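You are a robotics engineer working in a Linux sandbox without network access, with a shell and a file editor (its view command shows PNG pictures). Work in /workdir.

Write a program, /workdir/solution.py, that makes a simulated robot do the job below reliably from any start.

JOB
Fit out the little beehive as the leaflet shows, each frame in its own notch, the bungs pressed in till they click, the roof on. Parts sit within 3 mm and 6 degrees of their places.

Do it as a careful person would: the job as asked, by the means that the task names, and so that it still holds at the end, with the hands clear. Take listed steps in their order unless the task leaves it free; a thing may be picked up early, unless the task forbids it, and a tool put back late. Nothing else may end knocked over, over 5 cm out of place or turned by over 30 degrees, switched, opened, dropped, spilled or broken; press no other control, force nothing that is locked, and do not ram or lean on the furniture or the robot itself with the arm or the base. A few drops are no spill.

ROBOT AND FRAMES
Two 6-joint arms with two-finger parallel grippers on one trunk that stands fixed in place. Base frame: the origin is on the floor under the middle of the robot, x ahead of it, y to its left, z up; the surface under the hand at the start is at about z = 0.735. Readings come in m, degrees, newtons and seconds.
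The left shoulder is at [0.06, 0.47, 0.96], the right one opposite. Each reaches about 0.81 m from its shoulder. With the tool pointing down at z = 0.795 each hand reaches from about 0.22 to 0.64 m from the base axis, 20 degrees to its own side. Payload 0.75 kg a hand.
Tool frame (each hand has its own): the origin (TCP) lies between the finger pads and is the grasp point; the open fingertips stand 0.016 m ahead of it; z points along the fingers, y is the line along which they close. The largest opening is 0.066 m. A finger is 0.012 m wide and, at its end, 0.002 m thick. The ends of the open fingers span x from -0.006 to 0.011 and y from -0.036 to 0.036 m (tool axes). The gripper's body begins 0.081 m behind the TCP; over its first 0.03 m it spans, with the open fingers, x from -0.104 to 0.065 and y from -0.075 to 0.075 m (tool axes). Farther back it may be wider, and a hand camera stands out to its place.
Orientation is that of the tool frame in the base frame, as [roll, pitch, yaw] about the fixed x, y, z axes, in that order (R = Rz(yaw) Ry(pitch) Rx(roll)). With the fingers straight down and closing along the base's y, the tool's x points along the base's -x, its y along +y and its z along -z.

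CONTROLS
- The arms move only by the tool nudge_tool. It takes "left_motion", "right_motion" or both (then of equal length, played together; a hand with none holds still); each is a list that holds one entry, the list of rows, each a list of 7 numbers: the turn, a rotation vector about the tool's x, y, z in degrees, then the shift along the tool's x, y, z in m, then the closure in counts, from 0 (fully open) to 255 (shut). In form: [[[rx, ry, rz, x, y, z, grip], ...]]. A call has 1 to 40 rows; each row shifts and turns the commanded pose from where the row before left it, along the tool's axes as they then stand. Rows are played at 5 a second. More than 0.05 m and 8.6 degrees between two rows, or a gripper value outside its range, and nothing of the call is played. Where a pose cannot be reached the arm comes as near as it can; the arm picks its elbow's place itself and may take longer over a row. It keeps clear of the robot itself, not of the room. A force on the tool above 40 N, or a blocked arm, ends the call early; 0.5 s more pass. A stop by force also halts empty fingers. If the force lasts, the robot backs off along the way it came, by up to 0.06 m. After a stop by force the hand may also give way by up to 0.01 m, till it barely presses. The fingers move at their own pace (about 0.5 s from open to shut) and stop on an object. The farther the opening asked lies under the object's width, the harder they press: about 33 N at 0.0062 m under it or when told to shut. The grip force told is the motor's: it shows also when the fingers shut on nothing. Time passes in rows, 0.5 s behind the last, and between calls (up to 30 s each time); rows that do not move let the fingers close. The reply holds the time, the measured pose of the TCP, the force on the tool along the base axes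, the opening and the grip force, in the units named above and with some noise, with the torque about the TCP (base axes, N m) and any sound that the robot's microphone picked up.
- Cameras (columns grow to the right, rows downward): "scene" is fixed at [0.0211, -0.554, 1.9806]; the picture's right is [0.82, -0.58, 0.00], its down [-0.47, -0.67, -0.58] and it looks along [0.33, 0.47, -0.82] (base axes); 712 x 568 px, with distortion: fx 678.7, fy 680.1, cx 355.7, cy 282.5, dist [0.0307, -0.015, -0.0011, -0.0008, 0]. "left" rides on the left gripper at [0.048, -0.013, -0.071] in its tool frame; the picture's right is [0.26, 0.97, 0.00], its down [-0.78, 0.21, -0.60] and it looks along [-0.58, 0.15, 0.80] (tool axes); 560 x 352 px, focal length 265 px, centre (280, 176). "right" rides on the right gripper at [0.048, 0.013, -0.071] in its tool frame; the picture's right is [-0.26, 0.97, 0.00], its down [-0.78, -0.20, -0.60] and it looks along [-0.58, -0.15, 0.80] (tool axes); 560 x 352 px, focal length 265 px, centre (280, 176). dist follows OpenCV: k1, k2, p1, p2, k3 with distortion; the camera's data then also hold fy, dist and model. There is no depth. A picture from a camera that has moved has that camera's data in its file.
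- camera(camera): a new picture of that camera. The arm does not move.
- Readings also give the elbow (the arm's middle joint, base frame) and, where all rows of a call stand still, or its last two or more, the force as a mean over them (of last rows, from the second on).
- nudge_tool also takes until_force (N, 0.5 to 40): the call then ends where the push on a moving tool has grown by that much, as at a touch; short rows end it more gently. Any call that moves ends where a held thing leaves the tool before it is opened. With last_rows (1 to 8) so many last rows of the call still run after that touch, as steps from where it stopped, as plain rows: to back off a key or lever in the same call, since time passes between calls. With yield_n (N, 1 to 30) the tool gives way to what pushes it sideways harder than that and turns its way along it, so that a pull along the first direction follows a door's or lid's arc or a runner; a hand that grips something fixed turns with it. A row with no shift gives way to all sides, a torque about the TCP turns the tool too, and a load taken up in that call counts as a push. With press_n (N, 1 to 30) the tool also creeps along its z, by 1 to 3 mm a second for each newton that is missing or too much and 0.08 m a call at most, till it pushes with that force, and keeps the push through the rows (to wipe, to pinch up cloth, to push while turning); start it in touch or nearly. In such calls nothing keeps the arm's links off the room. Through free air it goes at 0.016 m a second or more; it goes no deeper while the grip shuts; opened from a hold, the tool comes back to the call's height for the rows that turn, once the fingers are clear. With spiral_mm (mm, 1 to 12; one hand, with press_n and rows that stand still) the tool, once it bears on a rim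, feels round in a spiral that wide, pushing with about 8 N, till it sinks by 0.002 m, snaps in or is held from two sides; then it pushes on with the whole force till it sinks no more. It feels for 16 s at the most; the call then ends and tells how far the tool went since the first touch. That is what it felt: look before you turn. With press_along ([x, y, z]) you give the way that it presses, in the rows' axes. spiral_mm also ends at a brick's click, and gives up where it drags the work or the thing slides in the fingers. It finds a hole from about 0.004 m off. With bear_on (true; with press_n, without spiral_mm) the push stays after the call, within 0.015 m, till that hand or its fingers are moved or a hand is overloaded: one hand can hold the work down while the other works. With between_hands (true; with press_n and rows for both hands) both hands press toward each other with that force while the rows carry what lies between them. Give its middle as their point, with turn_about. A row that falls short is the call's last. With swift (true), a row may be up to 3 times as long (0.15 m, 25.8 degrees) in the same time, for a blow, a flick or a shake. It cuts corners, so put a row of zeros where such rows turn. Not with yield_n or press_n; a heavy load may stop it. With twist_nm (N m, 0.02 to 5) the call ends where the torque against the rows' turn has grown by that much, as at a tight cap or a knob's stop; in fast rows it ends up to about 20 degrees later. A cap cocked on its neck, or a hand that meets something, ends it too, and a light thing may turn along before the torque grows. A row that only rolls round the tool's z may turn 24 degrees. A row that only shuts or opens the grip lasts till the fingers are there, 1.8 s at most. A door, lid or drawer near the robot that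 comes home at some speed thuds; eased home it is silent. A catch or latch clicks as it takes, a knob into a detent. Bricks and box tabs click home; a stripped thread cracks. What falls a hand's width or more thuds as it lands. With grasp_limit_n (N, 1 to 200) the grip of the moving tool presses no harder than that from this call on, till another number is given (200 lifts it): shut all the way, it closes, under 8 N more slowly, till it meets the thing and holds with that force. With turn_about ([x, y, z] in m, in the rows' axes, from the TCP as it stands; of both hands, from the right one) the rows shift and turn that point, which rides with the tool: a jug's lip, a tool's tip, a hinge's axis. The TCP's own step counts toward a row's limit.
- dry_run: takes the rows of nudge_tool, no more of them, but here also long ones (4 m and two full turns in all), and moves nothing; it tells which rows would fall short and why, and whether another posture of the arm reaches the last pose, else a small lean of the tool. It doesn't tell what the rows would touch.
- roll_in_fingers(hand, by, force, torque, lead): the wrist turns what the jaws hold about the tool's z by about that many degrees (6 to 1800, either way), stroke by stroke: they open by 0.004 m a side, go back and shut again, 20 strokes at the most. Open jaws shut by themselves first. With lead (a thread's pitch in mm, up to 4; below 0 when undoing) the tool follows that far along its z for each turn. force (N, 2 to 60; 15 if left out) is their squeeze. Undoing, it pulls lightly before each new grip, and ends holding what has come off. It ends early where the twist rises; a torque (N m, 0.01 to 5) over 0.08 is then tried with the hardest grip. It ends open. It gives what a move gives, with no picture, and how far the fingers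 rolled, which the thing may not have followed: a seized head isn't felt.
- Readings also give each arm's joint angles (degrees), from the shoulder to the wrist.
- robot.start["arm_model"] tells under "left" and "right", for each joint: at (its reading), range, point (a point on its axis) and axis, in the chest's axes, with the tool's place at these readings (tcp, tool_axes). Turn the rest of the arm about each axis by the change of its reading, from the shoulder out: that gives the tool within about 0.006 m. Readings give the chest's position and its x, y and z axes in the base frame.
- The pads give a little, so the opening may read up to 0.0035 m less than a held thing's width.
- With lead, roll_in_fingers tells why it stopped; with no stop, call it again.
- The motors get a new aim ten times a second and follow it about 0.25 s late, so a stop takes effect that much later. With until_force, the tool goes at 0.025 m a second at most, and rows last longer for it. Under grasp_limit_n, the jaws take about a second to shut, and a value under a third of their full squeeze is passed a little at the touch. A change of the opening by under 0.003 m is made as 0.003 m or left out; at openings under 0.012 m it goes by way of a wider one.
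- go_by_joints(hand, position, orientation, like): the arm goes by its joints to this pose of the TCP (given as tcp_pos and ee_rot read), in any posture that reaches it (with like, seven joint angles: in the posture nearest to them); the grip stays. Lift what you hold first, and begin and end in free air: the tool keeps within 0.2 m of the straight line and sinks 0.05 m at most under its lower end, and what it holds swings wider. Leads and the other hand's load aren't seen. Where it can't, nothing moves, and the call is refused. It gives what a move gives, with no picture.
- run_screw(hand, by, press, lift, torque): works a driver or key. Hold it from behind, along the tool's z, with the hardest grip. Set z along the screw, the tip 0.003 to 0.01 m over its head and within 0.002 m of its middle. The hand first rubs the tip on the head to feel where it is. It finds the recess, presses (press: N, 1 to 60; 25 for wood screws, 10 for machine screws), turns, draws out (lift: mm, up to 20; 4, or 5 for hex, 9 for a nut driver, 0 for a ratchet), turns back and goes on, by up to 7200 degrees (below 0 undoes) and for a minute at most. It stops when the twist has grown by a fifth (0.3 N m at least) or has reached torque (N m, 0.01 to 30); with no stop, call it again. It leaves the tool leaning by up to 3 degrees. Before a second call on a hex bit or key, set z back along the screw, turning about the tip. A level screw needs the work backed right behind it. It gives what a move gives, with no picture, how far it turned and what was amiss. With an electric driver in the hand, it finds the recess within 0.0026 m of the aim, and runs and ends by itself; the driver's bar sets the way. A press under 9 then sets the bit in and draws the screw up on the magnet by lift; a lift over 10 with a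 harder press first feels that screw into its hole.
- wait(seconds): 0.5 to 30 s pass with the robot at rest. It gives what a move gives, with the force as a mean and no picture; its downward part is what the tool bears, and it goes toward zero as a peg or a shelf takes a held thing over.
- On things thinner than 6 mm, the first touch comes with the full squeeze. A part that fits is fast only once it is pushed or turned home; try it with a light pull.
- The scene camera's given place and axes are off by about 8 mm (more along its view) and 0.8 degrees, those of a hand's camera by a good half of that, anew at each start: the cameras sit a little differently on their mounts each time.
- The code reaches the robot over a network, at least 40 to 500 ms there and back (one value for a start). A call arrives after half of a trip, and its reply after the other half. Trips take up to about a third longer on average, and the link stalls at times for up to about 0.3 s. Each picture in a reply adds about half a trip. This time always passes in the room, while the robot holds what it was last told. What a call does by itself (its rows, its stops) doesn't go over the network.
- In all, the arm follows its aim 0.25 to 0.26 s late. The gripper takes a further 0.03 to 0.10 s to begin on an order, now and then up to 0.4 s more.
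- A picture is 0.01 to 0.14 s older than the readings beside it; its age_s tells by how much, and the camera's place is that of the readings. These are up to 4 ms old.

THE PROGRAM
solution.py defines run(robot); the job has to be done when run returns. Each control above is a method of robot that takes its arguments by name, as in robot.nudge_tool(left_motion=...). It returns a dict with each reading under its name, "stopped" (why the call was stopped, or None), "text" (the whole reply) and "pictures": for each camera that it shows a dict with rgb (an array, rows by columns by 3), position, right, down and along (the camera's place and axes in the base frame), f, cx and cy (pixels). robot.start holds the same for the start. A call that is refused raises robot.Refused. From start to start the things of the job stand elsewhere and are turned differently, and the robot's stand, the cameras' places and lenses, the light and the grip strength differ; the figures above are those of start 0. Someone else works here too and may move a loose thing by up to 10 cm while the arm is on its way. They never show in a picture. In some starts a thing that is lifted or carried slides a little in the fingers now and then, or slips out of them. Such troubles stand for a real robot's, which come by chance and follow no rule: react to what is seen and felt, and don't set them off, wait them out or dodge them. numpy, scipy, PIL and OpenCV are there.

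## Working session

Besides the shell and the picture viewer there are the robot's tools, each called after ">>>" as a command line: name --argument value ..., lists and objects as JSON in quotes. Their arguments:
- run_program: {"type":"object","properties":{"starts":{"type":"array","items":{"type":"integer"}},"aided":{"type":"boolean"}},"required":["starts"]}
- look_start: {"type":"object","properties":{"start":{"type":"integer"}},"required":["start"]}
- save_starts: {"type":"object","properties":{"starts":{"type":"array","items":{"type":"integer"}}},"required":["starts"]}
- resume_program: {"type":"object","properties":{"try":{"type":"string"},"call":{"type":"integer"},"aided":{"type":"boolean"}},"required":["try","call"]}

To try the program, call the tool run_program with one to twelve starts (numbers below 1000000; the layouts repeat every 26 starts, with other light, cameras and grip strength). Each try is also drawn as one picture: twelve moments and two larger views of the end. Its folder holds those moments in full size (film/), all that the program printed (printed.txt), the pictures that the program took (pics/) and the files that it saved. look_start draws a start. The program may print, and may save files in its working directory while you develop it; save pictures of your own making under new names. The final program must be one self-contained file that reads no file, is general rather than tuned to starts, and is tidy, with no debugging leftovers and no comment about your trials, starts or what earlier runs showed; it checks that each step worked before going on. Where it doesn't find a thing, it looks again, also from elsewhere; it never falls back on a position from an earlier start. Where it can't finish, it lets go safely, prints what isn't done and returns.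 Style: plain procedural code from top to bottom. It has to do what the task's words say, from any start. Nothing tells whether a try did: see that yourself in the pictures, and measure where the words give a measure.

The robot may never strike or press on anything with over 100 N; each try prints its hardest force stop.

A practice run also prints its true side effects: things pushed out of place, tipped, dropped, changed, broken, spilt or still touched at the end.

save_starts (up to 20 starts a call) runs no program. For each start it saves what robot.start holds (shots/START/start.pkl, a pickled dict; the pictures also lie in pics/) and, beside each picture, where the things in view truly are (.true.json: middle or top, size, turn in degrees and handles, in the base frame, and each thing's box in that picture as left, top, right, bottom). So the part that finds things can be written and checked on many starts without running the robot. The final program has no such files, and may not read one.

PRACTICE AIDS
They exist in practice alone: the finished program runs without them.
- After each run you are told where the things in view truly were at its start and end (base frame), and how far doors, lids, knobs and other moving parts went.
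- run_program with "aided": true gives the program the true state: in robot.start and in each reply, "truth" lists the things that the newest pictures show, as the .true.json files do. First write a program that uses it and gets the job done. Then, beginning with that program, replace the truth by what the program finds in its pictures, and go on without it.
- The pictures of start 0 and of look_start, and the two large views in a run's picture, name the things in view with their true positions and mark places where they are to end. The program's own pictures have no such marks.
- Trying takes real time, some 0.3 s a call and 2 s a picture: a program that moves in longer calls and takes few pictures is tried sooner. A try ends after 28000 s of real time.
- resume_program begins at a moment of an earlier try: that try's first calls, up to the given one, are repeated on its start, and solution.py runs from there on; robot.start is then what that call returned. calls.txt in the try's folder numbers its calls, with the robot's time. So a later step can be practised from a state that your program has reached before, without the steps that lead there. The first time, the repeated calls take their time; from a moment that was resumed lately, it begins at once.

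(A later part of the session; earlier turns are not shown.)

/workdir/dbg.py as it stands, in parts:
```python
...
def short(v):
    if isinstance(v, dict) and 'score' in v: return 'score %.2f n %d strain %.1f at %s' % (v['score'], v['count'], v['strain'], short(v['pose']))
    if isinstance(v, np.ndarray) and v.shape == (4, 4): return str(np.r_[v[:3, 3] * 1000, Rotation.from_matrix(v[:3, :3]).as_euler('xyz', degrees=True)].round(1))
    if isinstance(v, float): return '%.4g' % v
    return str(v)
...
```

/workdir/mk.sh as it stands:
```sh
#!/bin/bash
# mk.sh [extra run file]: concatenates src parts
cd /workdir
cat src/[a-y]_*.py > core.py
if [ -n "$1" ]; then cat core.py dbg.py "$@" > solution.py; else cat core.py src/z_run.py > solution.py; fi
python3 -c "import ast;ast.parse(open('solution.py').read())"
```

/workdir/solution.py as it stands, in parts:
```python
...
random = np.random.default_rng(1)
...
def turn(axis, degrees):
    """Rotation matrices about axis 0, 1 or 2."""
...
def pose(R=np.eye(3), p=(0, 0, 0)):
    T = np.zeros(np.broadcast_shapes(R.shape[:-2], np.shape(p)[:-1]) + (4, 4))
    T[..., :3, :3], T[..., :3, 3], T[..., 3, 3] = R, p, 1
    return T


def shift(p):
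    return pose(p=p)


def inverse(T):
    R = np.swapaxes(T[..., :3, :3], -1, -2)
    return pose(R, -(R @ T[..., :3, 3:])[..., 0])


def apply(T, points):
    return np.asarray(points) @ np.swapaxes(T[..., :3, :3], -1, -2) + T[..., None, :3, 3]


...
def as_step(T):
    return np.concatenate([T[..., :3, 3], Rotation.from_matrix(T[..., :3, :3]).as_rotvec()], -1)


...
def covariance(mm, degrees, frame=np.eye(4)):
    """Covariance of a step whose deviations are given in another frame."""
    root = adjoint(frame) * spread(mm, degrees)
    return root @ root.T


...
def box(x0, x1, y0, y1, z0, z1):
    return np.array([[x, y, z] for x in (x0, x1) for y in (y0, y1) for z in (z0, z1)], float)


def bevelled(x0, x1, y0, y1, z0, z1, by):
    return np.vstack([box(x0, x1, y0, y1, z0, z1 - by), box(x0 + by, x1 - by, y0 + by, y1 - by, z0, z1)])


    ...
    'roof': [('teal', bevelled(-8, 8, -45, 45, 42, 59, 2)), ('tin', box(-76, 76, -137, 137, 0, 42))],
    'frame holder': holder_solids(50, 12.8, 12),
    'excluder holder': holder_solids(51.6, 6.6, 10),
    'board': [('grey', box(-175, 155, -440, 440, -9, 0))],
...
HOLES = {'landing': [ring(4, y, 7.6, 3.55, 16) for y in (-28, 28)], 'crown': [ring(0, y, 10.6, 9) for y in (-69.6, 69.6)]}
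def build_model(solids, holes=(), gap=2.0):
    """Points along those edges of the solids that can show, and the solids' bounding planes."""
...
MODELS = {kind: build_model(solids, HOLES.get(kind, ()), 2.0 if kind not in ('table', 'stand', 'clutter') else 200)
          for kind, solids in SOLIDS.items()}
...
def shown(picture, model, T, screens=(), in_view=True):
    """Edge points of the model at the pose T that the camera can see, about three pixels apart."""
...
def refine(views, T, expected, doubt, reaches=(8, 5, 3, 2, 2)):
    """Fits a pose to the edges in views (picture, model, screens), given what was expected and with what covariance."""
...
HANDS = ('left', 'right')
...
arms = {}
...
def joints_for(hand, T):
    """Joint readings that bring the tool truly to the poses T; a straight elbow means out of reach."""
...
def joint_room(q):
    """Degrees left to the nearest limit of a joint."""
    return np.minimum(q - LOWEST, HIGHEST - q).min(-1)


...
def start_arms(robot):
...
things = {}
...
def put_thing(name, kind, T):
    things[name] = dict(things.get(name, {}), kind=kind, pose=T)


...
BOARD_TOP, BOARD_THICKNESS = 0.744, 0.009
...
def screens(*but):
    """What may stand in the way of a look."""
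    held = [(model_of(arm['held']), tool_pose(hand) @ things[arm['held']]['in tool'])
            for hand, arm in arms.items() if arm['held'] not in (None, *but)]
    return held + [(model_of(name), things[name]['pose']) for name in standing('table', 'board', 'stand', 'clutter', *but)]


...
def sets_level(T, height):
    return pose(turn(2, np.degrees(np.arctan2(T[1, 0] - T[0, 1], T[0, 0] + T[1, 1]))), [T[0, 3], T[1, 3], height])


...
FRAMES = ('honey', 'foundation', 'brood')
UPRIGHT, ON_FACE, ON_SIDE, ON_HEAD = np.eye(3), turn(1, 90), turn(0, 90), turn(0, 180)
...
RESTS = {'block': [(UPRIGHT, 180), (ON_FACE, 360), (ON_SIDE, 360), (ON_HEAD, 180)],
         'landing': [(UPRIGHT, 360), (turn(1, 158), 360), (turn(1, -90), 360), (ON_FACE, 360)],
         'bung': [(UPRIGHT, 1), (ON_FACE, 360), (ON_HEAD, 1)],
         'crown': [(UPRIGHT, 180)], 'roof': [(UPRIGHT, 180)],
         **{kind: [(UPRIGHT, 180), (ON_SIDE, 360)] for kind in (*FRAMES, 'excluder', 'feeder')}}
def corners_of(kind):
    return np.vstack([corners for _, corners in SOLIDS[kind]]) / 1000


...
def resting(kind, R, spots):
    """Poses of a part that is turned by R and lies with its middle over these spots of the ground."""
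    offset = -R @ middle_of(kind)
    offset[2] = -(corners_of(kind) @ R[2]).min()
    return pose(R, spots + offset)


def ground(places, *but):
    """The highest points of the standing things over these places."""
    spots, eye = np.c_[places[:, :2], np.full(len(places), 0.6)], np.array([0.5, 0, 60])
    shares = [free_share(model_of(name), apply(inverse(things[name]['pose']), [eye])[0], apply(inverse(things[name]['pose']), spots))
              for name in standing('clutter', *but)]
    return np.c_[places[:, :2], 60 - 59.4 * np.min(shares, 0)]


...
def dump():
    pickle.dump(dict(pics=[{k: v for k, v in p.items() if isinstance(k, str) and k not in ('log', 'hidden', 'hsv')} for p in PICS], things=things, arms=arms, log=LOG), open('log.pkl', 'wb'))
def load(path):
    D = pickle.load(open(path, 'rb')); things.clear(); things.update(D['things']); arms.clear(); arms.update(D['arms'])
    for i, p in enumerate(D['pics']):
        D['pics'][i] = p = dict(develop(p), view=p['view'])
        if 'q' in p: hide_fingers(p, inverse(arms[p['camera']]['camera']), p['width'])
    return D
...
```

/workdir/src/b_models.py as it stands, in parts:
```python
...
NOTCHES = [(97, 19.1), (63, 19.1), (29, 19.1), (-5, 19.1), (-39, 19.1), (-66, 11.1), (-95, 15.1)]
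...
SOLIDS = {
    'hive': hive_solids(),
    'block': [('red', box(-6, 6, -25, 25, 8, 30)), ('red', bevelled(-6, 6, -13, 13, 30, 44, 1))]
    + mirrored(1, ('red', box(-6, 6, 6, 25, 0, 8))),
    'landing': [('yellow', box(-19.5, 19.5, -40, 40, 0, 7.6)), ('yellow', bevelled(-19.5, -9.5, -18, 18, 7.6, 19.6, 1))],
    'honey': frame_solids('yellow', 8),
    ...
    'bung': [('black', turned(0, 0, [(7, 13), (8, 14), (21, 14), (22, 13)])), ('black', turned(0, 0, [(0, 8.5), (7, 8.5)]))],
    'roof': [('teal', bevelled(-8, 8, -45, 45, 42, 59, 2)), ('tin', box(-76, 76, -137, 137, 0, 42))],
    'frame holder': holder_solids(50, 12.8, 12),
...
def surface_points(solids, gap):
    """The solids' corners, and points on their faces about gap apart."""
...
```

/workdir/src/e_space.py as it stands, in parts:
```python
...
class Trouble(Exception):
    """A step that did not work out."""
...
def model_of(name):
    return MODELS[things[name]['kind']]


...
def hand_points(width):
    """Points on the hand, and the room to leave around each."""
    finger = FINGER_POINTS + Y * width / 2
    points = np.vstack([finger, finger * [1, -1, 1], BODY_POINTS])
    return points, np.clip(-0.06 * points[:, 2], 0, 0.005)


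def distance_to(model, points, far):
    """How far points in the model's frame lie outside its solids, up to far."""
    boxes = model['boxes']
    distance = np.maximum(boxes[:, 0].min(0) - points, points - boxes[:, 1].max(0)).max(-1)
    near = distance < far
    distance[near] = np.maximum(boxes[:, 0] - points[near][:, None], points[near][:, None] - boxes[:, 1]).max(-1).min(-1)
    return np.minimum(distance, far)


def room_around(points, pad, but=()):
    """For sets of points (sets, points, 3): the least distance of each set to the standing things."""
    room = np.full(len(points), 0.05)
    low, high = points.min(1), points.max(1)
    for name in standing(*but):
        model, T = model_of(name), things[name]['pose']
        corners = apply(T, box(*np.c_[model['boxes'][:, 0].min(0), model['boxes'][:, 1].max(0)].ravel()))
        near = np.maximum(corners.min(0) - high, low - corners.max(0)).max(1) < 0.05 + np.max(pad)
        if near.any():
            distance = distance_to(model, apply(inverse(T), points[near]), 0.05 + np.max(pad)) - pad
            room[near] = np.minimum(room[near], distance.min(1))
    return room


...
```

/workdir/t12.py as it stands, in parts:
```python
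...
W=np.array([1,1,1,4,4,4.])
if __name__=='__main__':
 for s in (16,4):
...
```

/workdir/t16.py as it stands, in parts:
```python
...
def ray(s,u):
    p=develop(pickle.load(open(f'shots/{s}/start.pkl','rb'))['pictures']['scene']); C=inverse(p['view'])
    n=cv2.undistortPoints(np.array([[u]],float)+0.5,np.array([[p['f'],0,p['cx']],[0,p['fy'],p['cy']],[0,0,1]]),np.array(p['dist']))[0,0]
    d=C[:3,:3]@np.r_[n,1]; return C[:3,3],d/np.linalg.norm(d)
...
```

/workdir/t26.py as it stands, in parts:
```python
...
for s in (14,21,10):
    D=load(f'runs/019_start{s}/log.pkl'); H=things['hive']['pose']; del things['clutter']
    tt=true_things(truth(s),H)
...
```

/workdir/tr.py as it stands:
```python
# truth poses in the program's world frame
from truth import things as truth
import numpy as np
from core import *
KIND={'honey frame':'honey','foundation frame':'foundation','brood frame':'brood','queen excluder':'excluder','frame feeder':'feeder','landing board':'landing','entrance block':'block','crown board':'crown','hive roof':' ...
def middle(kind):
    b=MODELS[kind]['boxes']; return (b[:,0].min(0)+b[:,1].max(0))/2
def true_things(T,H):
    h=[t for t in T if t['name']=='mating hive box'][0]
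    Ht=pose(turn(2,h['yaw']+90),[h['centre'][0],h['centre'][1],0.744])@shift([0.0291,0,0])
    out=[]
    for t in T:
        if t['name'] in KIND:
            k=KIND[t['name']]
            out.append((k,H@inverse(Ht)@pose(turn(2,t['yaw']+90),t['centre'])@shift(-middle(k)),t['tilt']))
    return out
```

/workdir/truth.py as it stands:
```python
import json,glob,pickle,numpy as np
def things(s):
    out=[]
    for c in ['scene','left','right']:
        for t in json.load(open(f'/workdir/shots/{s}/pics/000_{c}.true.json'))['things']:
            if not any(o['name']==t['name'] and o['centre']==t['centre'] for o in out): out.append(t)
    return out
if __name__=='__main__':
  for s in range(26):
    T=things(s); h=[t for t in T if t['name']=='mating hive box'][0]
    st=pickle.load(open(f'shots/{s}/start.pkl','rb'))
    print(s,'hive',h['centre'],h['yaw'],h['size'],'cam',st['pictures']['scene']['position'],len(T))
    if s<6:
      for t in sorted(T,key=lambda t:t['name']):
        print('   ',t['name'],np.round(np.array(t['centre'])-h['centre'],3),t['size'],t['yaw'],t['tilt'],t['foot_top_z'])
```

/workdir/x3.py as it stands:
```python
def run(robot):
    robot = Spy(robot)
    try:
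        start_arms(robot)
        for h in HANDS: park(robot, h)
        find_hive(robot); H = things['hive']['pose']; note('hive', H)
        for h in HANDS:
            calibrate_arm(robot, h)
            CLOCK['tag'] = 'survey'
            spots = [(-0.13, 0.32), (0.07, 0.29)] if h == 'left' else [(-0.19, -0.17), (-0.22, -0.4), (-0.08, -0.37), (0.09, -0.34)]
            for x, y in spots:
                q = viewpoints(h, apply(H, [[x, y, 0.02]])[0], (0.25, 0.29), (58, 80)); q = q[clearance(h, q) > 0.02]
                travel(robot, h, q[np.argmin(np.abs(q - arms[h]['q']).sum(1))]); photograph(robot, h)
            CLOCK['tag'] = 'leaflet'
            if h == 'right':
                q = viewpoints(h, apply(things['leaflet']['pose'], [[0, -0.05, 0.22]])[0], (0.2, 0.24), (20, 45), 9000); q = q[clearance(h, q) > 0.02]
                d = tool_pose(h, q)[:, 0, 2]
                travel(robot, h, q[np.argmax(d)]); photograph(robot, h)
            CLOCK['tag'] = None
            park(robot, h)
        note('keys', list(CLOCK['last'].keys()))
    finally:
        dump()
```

View /workdir/v/m.png

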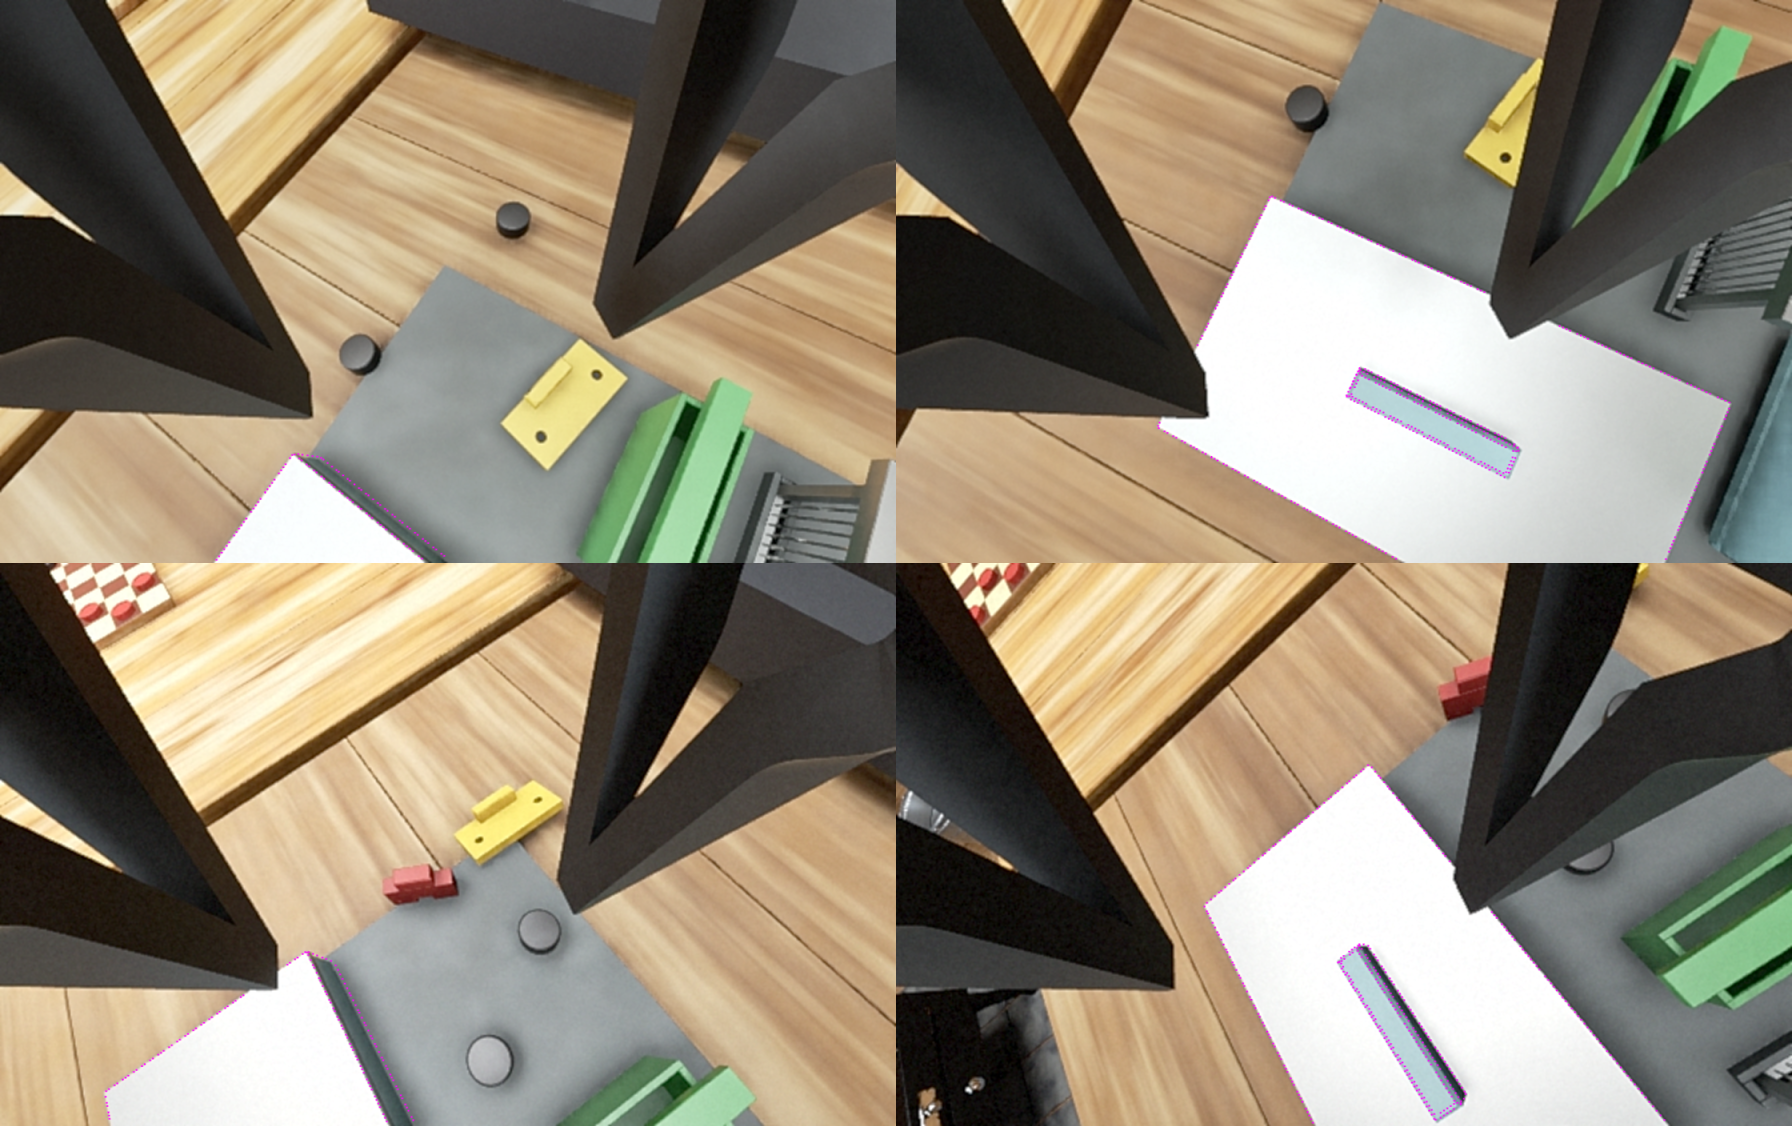

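```bash
cd /workdir && cat > t27.py <<'EOF'
from solution import *
from tr import true_things, truth, middle
import collections
S=collections.defaultdict(list); DATA=collections.defaultdict(list)
for s in [0,5,10,14,17,20,21,23,1,13,3,8]:
    D=load(f'runs/019_start{s}/log.pkl'); H=things['hive']['pose']; del things['clutter']
    tt=true_things(truth(s),H)
    pics=[p for p in D['pics'] if p['camera']!='scene']
    for n,(k,T,tilt) in enumerate(tt): put_thing(k+str(n),k,T)
    for y in (187,239,291,343,395): put_thing('h%d'%y,'frame holder',H@shift([0.078,y/1000,0]))
    put_thing('he','excluder holder',H@shift([-0.1,-0.185,0]))
    for n,(k,T,tilt) in enumerate(tt):
        if tilt>0: continue
        B=screens(k+str(n)); T=T.copy(); T[2,3]=0.744 if T[2,3]>0.74 else 0.735
        V=[(p,MODELS[k],B) for p in pics if len(shown(p,MODELS[k],T,B))>30]
        if len(V)<2: continue
        f=refine(V,T,T,covariance([3,3,3],[2,2,2]),(5,5,3,3,2,2))
        e=as_step(inverse(T)@f['pose']); S[k].append(np.r_[e[:3]*1000,np.degrees(e[3:]),f['score']])
        if k in('roof','crown','bung'): DATA[k].append(([{kk:v for kk,v in p.items() if kk in('log','hidden','view','f','cx','cy')} for p,_,_ in V][-4:],B,pose(f['pose'][:3,:3],np.r_[f['pose'][:2,3],T[2,3]])))
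for k in S: print(k,len(S[k]),'median',np.median(S[k],0),'sd',np.std(S[k],0))
pickle.dump(dict(DATA),open('/tmp/data.pkl','wb'))
EOF
python3 t27.py
```

```text
honey 24 median [ 0.73  0.66 -0.11  0.73 -0.21 -0.02  0.71] sd [0.55 1.41 0.81 0.95 0.27 0.27 0.07]
foundation 24 median [ 0.28  0.44  0.15  0.44 -0.3  -0.07  0.69] sd [0.8  0.59 0.67 0.37 0.4  0.23 0.07]
brood 11 median [ 1.19  1.31 -0.33  0.76 -0.12 -0.1   0.74] sd [0.87 0.88 0.85 0.49 0.47 0.59 0.07]
excluder 12 median [ 0.24 -0.6  -0.37 -0.2  -0.15  0.08  0.72] sd [0.28 0.47 0.23 0.31 0.19 0.18 0.03]
feeder 12 median [-0.27 -0.6  -0.04  0.02  0.2   0.04  0.71] sd [0.68 1.38 0.47 1.   0.29 0.24 0.04]
landing 9 median [-0.13 -0.04  0.38 -0.14 -0.31  0.02  0.77] sd [0.63 0.84 0.59 0.56 0.54 0.39 0.06]
crown 6 median [-0.14 -0.01 -0.07 -0.14 -0.37  0.26  0.75] sd [0.69 0.51 0.33 0.19 0.36 0.29 0.01]
roof 12 median [ 0.46 -0.66 -3.57 -0.25  0.04 -0.01  0.64] sd [0.83 0.77 0.6  0.3  0.45 0.22 0.05]
bung 19 median [-0.1  -0.16 -0.24 -0.06  0.06  0.01  0.78] sd [0.74 0.63 0.73 0.46 0.5  0.03 0.04]
block 8 median [ 0.58 -0.21  0.09 -0.25 -0.59 -0.16  0.7 ] sd [0.56 0.77 0.5  0.61 0.76 0.3  0.04]
```

```bash
cd /workdir && cat > t28.py <<'EOF'
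from solution import *
DATA=pickle.load(open('/tmp/data.pkl','rb'))
def total(solids,k,n=8):
    M=build_model(solids,HOLES.get(k,())); t=[]
    for pics,B,T in DATA[k][:n]:
        T=pose(sets_level(T,0)[:3,:3],T[:3,3])
        f=refine([(p,M,B[:6]) for p in pics],T,T,covariance([3,3,0.05],[0.02,0.02,2]),(5,3,2,2)); t.append(f['score'])
    return np.mean(t)
def fit(make,P,k,steps=(1.5,0.6,0.3)):
    best=total(make(**P),k); print(best)
    for st in steps:
        for name in P:
            for sg in (1,-1):
                while True:
                    Q=dict(P); Q[name]+=sg*st; v=total(make(**Q),k)
                    if v>best+1e-4: best,P=v,Q
                    else: break
        print(st,round(best,3),{a:round(b,1) for a,b in P.items()},flush=True)
fit(lambda top,hx,hy,ht,bv,x,y:[('teal',bevelled(-hx,hx,-hy,hy,top,ht,max(bv,0.1))),('tin',box(-x,x,-y,y,0,top))],dict(top=38.5,hx=8,hy=45,ht=59,bv=2,x=76,y=137),'roof')
EOF
python3 t28.py
```

```text
0.679647003782643
1.5 0.695 {'top': 38.5, 'hx': 8, 'hy': 45, 'ht': 57.5, 'bv': 2, 'x': 76, 'y': 137}
0.6 0.705 {'top': 38.5, 'hx': 8, 'hy': 45, 'ht': 57.5, 'bv': 1.4, 'x': 76, 'y': 137}
0.3 0.707 {'top': 38.2, 'hx': 8, 'hy': 45, 'ht': 57.8, 'bv': 1.4, 'x': 76, 'y': 137}
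```

```bash
cd /workdir && python3 - <<'EOF'
s=open('src/b_models.py').read()
s=s.replace("""bevelled(-8, 8, -45, 45, 42, 59, 2)), ('tin', box(-76, 76, -137, 137, 0, 42))""","""bevelled(-8, 8, -45, 45, 38.3, 58.2, 1.5)), ('tin', box(-76, 76, -137, 137, 0, 38.3))""")
open('src/b_models.py','w').write(s)
s=open('src/e_space.py').read()
old=s[s.index('def distance_to('):s.index('def room_around(')]
new='''def distance_to(model, points, far):
    """How far points in the model's frame lie outside the boxes round its solids, up to far."""
    boxes, points = model['boxes'].astype(np.float32), points.astype(np.float32)
    distance = np.maximum(boxes[:, 0].min(0) - points, points - boxes[:, 1].max(0)).max(-1)
    x, y, z = points[distance < far].T.copy()
    least = np.full(len(x), far, np.float32)
    for (x0, y0, z0), (x1, y1, z1) in boxes:
        least = np.minimum(least, np.maximum.reduce([x0 - x, x - x1, y0 - y, y - y1, z0 - z, z - z1]))
    distance[distance < far] = least
    return np.minimum(distance, far)


'''
s=s.replace(old,new)
s=s.replace('''def room_around(points, pad, but=()):
    """For sets of points (sets, points, 3): the least distance of each set to the standing things."""
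    room = np.full(len(points), 0.05)''','''def room_around(points, pad, but=(), far=0.05):
    """For sets of points (sets, points, 3): the least distance of each set to the standing things, up to far."""
    room = np.full(len(points), far)''')
s=s.replace("< 0.05 + np.max(pad)\n","< far + np.max(pad)\n").replace("points[near]), 0.05 + np.max(pad))","points[near]), far + np.max(pad))")
open('src/e_space.py','w').write(s)
EOF
cat > src/h_plan.py <<'EOF'
# ---------------------------------------------------------------- choosing grasps and ways

PAD = np.array([0.0032, 0, 0.012])
ALONG_BAR = range(-36, 37, 6)
# For each kind: the axis that the fingers close along, the width there, and the points for the pads' middle.
GRIPS = {'block': [(1, 26, [-1.5, 0, 1.5], [0], [38]), (1, 50, [0], [0], [20]), (0, 12, [0], [0], [24, 34])],
         'landing': [(1, 36, [-14.5], [0], [14.5, 15.5]), (0, 10, [-14.5], [-8, 0, 8], [14.5, 15.5])],
         'excluder': [(1, 10, ALONG_BAR, [0], [81, 83.5])],
         'feeder': [(1, 14, ALONG_BAR, [0], [80, 81.5])],
         'crown': [(1, 14, ALONG_BAR, [0], [19, 21, 23])],
         'roof': [(0, 16, [0], ALONG_BAR, [47, 50, 53])],
         'bung': [(1, 28, [0], [0], [15])],
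         **{kind: [(1, 18, ALONG_BAR, [0], [76, 78.5])] for kind in FRAMES}}
grasp_lists = {}


def grasps_of(kind):
    """The poses of the tool on a part, with the width held and a cost for holding it off its middle or by its edge."""
    if kind not in grasp_lists:
        lists = []
        for axis, width, *ranges in GRIPS[kind]:
            x, y, z, angle, flip = np.array(list(itertools.product(*ranges, range(0, 360, 5), (0, 180)))).T
            across = (turn(2, 90), np.eye(3), turn(0, 90))[axis]
            G = pose(across @ turn(1, angle) @ turn(2, flip), np.c_[x, y, z] / 1000) @ shift(-PAD)
            fit = (flip == 0) | (kind == 'landing')
            points, pad = hand_points(width / 1000 + 0.004)
            fit[fit] = (distance_to(MODELS[kind], apply(G[fit], points), 0.01) - pad).min(1) > 0.001
            lists.append((G[fit], np.full(fit.sum(), width / 1000), ((x * x + y * y) / 18 ** 2 + (z - z.min()) / 4)[fit]))
        grasp_lists[kind] = [np.concatenate(column) for column in zip(*lists)]
    return grasp_lists[kind]


def likenesses(kind):
    """The turns after which a part looks the same."""
    return pose(turn(2, np.arange(0, 360, {'landing': 360, 'bung': 15}.get(kind, 180))))


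def berth(base, T, gates, lead=0.0, drops=(0.0,)):
    """A place for a part on the thing base. On its way in, it has to be lined up at the heights gates, and it comes
    from lead in front of the place. It may be let go at the heights drops."""
    return dict(base=base, pose=T, gates=gates, lead=lead, drops=np.array(drops))


def notch(number, kind):
    bar = SOLIDS[kind][0][1][:, 2].min()
    seat = shift(np.array([0, NOTCHES[number][0], 98.9 - bar]) / 1000)
    return berth('hive', seat, (0.123 - seat[2, 3], 0.023), drops=(0, 0.003, 0.006, 0.009, 0.012))


def berth_pose(place):
    return things[place['base']]['pose'] @ place['pose']


def way_out(name):
    """How high a part has to be lifted till it is clear of what surrounds it."""
    heights = np.arange(0.02, 0.125, 0.005)
    room = room_around(apply(shift(Z * heights[:, None]) @ things[name]['pose'], model_of(name)['points'][::3]), 0, (name,))
    return heights[np.argmax(room > 0.006)]


def backed(P):
    """The tool's pose before it comes down to P, and after it has left."""
    return shift(0.03 * Z - 0.025 * P[..., :3, 2]) @ P


def reach_costs(hand, P, lifted):
    """Joint angles for the tool's poses P, and a cost that is infinite where the way to them is out of reach."""
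    q = joints_for(hand, np.stack([P, lifted, backed(P)]))
    room = np.minimum(joint_room(q), q[..., 2] - 26).min(0)
    sight = P[..., 2, :3] @ arms[hand]['camera'][:3, 2]
    cost = 3 * (1 + sight) + 4 / np.maximum(room, 1) + 20 / q[0, ..., 4].clip(1)
    return q[0], np.where((room > 2) & (np.ptp(q, axis=0).max(-1) < 45), cost, np.inf)


def hand_room(name, P, width):
    """The room round the hand, opened so far, while it comes down to each of the tool's poses P."""
    points, pad = hand_points(width)
    room = np.concatenate([room_around(apply(P[first:first + 300], points), pad, (name,), 0.008) for first in range(0, len(P), 300)])
    for higher in (shift(0.012 * Z) @ P, backed(P)):
        room[room > 0] = np.minimum(room[room > 0], room_around(apply(higher[room > 0], points), pad, (name,), 0.008))
    return room


def room_costs(name, P, widths, cost):
    """Adds to the finite costs for want of room."""
    for width in np.unique(widths):
        chosen = np.isfinite(cost) & (widths == width)
        if chosen.any():
            room = hand_room(name, P[chosen], width)
            cost[chosen] += np.where(room > 0.0005, 0.004 / (room.clip(0) + 0.001), np.inf)
    return cost


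def taking(hand, name, T, G, widths, lift, roughly=False):
    """For each likeness of the part at T and each grasp: the tool's pose, the joint angles and the cost of taking it."""
    P = (T @ likenesses(things[name]['kind']))[:, None] @ G
    q, cost = reach_costs(hand, P, shift(lift * Z) @ P)
    return P, q, cost if roughly else room_costs(name, P, widths + 0.007, cost)


def putting(hand, name, place, G, widths, roughly=False):
    """The same for putting it in a place, with the heights at which it is let go as a further, first axis."""
    T = berth_pose(place)
    P = (T @ likenesses(things[name]['kind']))[:, None] @ G
    lifted = shift((place['gates'][0] + 0.008) * Z - place['lead'] * T[:3, 0]) @ P
    P = shift(place['drops'][:, None, None, None] * Z) @ P
    q, cost = reach_costs(hand, P, np.broadcast_to(lifted, P.shape))
    cost += place['drops'][:, None, None] / 0.006
    return P, q, cost if roughly else room_costs(name, P, widths + 0.003, cost)


def spare_places(name):
    """Places where a part can wait for a new grip."""
    kind = things[name]['kind']
    places = []
    if kind in (*FRAMES, 'excluder', 'feeder'):
        places += [notch(number, kind) for number, (_, width) in enumerate(NOTCHES) if width > GRIPS[kind][0][1]]
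        places = [place for place in places if room_around(apply(berth_pose(place), model_of(name)['points'])[None], 0, (name, 'hive'))[0] > 0.004]
    if kind not in (*FRAMES, 'excluder'):
        rests = [R for R, _ in RESTS[kind][:2 if kind == 'block' else 1]]
        spots = ground(random.uniform([0.22, -0.4], [0.5, 0.4], (3000, 2)), name)
        R = turn(2, random.uniform(0, 360, len(spots))) @ np.array(rests)[random.integers(len(rests), size=len(spots))]
        poses = np.array([resting(kind, *pair) for pair in zip(R, spots)])
        points = apply(poses, surface_points(SOLIDS[kind], 25))
        level = np.ptp(ground(apply(poses, corners_of(kind)[::3]).reshape(-1, 3), name)[:, 2].reshape(len(poses), -1), axis=1) < 0.001
        free = level & (spots[:, 2] < BOARD_TOP + 0.001) & (room_around(points, 0, (name, 'table', 'board')) > 0.015)
        places += [berth('table', inverse(things['table']['pose']) @ T, (0.012,)) for T in poses[free][:250]]
    return places


def plan_move(name, home):
    """The next move of a part: the hand, the tool's pose on it, the width held, and home or a place on the way there."""
    T, lift = things[name]['pose'], way_out(name)
    G, widths, costs = grasps_of(things[name]['kind'])
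    takes = {hand: taking(hand, name, T, G, widths, lift) for hand in HANDS}

    def best_move(hand, place, roughly=False):
        P, q, cost = takes[hand]
        k = np.flatnonzero(np.isfinite(cost.min(0)))
        _, end_q, end_cost = putting(hand, name, place, G[k], widths[k], roughly)
        total = costs[k] + cost[:, None, k] + end_cost.min(0) + np.abs(q[:, None, k] - end_q[0])[..., 3:].sum(-1) / 200
        if not np.isfinite(total).any():
            return np.inf, None
        like, _, grasp = np.unravel_index(total.argmin(), total.shape)
        return total.min(), (hand, P[like, k[grasp]], widths[k[grasp]], place)

    def onward(hand, place, roughly=False):
        k = np.flatnonzero(np.isfinite(ends[hand]))
        return (ends[hand][k] + taking(hand, name, berth_pose(place), G[k], widths[k], place['gates'][0], roughly)[2]).min(initial=np.inf)

    moves = [best_move(hand, home) for hand in HANDS]
    if min(cost for cost, _ in moves) > 12:
        ends = {hand: costs + putting(hand, name, home, G, widths)[2].min((0, 1)) for hand in HANDS}
        places = spare_places(name)
        rough = [min(best_move(hand, place, True)[0] for hand in HANDS) + min(onward(hand, place, True) for hand in HANDS) for place in places]
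        for number in np.argsort(rough)[:min(25, np.isfinite(rough).sum())]:
            cost, move = min((best_move(hand, places[number]) for hand in HANDS), key=lambda one: one[0])
            moves.append((cost + min(onward(hand, places[number]) for hand in HANDS), move))
    cost, move = min(moves, key=lambda one: one[0])
    if not np.isfinite(cost):
        raise Trouble('no grip on the %s leads to its place' % name)
    PLANNED[:] = [cost]
    return move
PLANNED = []


def homes():
    """The parts in the leaflet's order, each with its kind and its place."""
    frames = [('honey', 4), ('foundation', 3), ('brood', 2), ('foundation', 1), ('honey', 0)]
    return [('entrance block', 'block', berth('hive', shift([-0.07255, 0, 0.0218]), (0.023,), lead=0.012)),
            ('landing board', 'landing', berth('hive', shift([-0.105, 0, 0.0118]), (0.018,))),
            *(('frame %d' % (number + 1), kind, notch(number, kind)) for kind, number in frames),
            ('queen excluder', 'excluder', notch(5, 'excluder')), ('feeder', 'feeder', notch(6, 'feeder')),
            ('crown board', 'crown', berth('hive', shift([0, 0, 0.1115]), (0.012,))),
            ('first bung', 'bung', berth('crown board', shift([0, 0.0696, 0.0036]), (0.013,))),
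            ('second bung', 'bung', berth('crown board', shift([0, -0.0696, 0.0036]), (0.013,))),
            ('roof', 'roof', berth('hive', shift([0, 0, 0.109]), (0.04,)))]
EOF
./mk.sh x3.py && cat > t30.py <<'EOF'
from solution import *
from tr import true_things, truth, middle
import sys
def setup(s):
    things.clear(); start_arms(type('R',(),dict(start=pickle.load(open(f'shots/{s}/start.pkl','rb')))))
    T=truth(s); h=[t for t in T if t['name']=='mating hive box'][0]
    H=pose(turn(2,h['yaw']+90),[h['centre'][0]+0.029,h['centre'][1],0.744])
    for n in ('hive','board','table'): put_thing(n,n,H)
    put_thing('leaflet', 'leaflet', H @ pose(turn(1, 32), [0.17, 0, -BOARD_THICKNESS])); put_thing('stand','stand',np.eye(4))
    for y in (187,239,291,343,395): put_thing('h%d'%y,'frame holder',H@shift([0.078,y/1000,0]))
    put_thing('he','excluder holder',H@shift([-0.1,-0.185,0]))
    tt=[t for t in true_things(T,H) if t[0] not in FRAMES]+[(k,H@shift([0.078,y/1000,0]),0) for k,y in zip(('foundation','foundation','honey','honey','brood'),(187,239,291,343,395))]
    for name,kind,home in homes():
        i=[k for k,t in enumerate(tt) if t[0]==kind][0]; _,U,tilt=tt.pop(i)
        if tilt>60: U=resting(kind,U[:3,:3]@ON_FACE,ground(apply(U,[middle(kind)]))[0])
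        elif tilt>0: U=resting(kind,U[:3,:3],np.r_[apply(U,[middle(kind)])[0,:2],0.744])
        put_thing(name,kind,U)
if __name__=='__main__':
  for s in map(int,sys.argv[1:]):
    setup(s); out=[]; t0=time.time()
    for name,kind,home in homes():
        o=name.split()[-1][:3] if 'board' not in name else name[:3]
        for leg in range(3):
            try: hand,P,w,place=plan_move(name,home)
            except Trouble: o+=' FAIL'; break
            G=inverse(things[name]['pose'])@P
            c=putting(hand,name,place,G[None],np.array([w]))[2]; d,l,_=np.unravel_index(c.argmin(),c.shape)
            things[name]['pose']=berth_pose(place)@likenesses(kind)[l]; E=things[name]['pose']@G
            o+=' %s%.0f(t%.0f%s o%.0f%s)'%(hand[0].upper(),PLANNED[0],np.degrees(np.arccos(-E[2,2])),'u' if E[2,0]>0 else 'd',np.hypot(*apply(G,[PAD])[0,:2])*1000,' d%d'%(3*d) if d else '')
            if place is home: break
        things[name]['pose']=berth_pose(home); out.append(o)
    print(s,'%.0fs'%(time.time()-t0),'|'.join(out),flush=True)
EOF
(python3 t30.py 0 1 6 > v/o1.txt 2>&1 &) ; python3 t30.py 16 3 23 > v/o2.txt 2>&1; sleep 15; cat v/o1.txt v/o2.txt
```

```text
0 24s blo FAIL|lan R6(t25u o15) L4(t5u o14)|5 L3(t30u o0)|4 L3(t25u o0)|3 L4(t10d o6)|2 L3(t25u o0)|1 L5(t0d o6 d9)|exc L4(t40u o6)|fee R6(t55u o0 d12)|cro L3(t25u o0)|bun R5(t30u o0) L3(t25u o0)|bun R4(t40u o0)|roo R5(t30u o0) L3(t30u o0)
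1 16s blo R5(t30u o0) L4(t20u o2)|lan R5(t45u o14)|5 L4(t40u o0)|4 L3(t30u o0)|3 L6(t20d o6)|2 L3(t25u o0)|1 L6(t30u o0 d6)|exc R4(t50u o0 d6)|fee R4(t40u o0 d3)|cro L2(t35u o0)|bun R5(t25u o0) L3(t25u o0)|bun R3(t35u o0)|roo R8(t60u o30)
6 7s blo R8(t45d o1)|lan R6(t10d o15)|5 L7(t55u o6 d12)|4 L4(t40u o6)|3 L4(t35u o0)|2 L3(t30u o0)|1 L5(t25u o0 d6)|exc R4(t35u o0)|fee R3(t30u o0)|cro L3(t40u o0)|bun R11(t50d o0)|bun R3(t35u o0)|roo FAIL
16 7s blo R4(t25u o1)|lan R4(t50u o15)|5 L7(t55u o6 d12)|4 L4(t40u o6)|3 L4(t35u o0)|2 L3(t30u o0)|1 L5(t25u o0 d6)|exc R4(t35u o0)|fee R4(t30u o0)|cro L3(t45u o0)|bun R11(t50d o0)|bun R3(t30u o0)|roo R3(t55u o6)
3 10s blo R4(t20u o2)|lan R3(t30u o14)|5 L9(t50u o0 d6) R4(t45u o0)|4 L10(t45u o12 d3) R4(t45u o0)|3 L7(t50u o0 d6)|2 L3(t40u o0)|1 L5(t30u o0 d6)|exc R3(t20u o0)|fee R4(t20u o0)|cro L11(t55d o12)|bun R4(t40u o0)|bun R3(t35u o0)|roo R5(t40u o6)
23 18s blo R5(t50u o1)|lan R4(t5u o14)|5 L9(t55u o0 d9) R3(t40u o0)|4 L14(t45u o36 d12) R3(t40u o0)|3 L10(t55u o0 d9) R3(t40u o0)|2 L6(t55u o0 d9)|1 L6(t45u o0 d9)|exc R3(t15u o0)|fee R4(t15u o0)|cro L5(t25u o0) R4(t20u o0)|bun R3(t40u o0)|bun R3(t35u o0)|roo R2(t35u o0)
```

```bash
cd /workdir
cat > t31.py <<'EOF'
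from t30 import *
for s,name in ((0,'entrance block'),(6,'roof')):
    setup(s); Hs={n:h for n,k,h in homes()}
    for n,k,h in homes():
        if n==name: break
        things[n]['pose']=berth_pose(h)
    T=things[name]['pose']; print(name,short(T),way_out(name))
    G,w,c=grasps_of(things[name]['kind']); print(len(G))
    for hand in HANDS:
        a=taking(hand,name,T,G,w,way_out(name),True)[2]; b=taking(hand,name,T,G,w,way_out(name))[2]
        e=putting(hand,name,Hs[name],G,w,True)[2]; f=putting(hand,name,Hs[name],G,w)[2]
        print(hand,[int(np.isfinite(x).sum()) for x in (a,b,e,f)])
    print(len(spare_places(name)))
EOF
python3 t31.py
```

```text
entrance block [ 426.6 -351.7  741.   -42.    90.     0. ] 0.02
334
left [0, 0, 271, 41]
right [234, 0, 0, 0]
250
roof [ 665.9 -373.   744.     0.     0.     2. ] 0.02
889
left [0, 0, 200, 200]
right [0, 0, 119, 119]
73<sys>:0: UserWarning: Gimbal lock detected. Setting third angle to zero since it is not possible to uniquely determine all angles.
```

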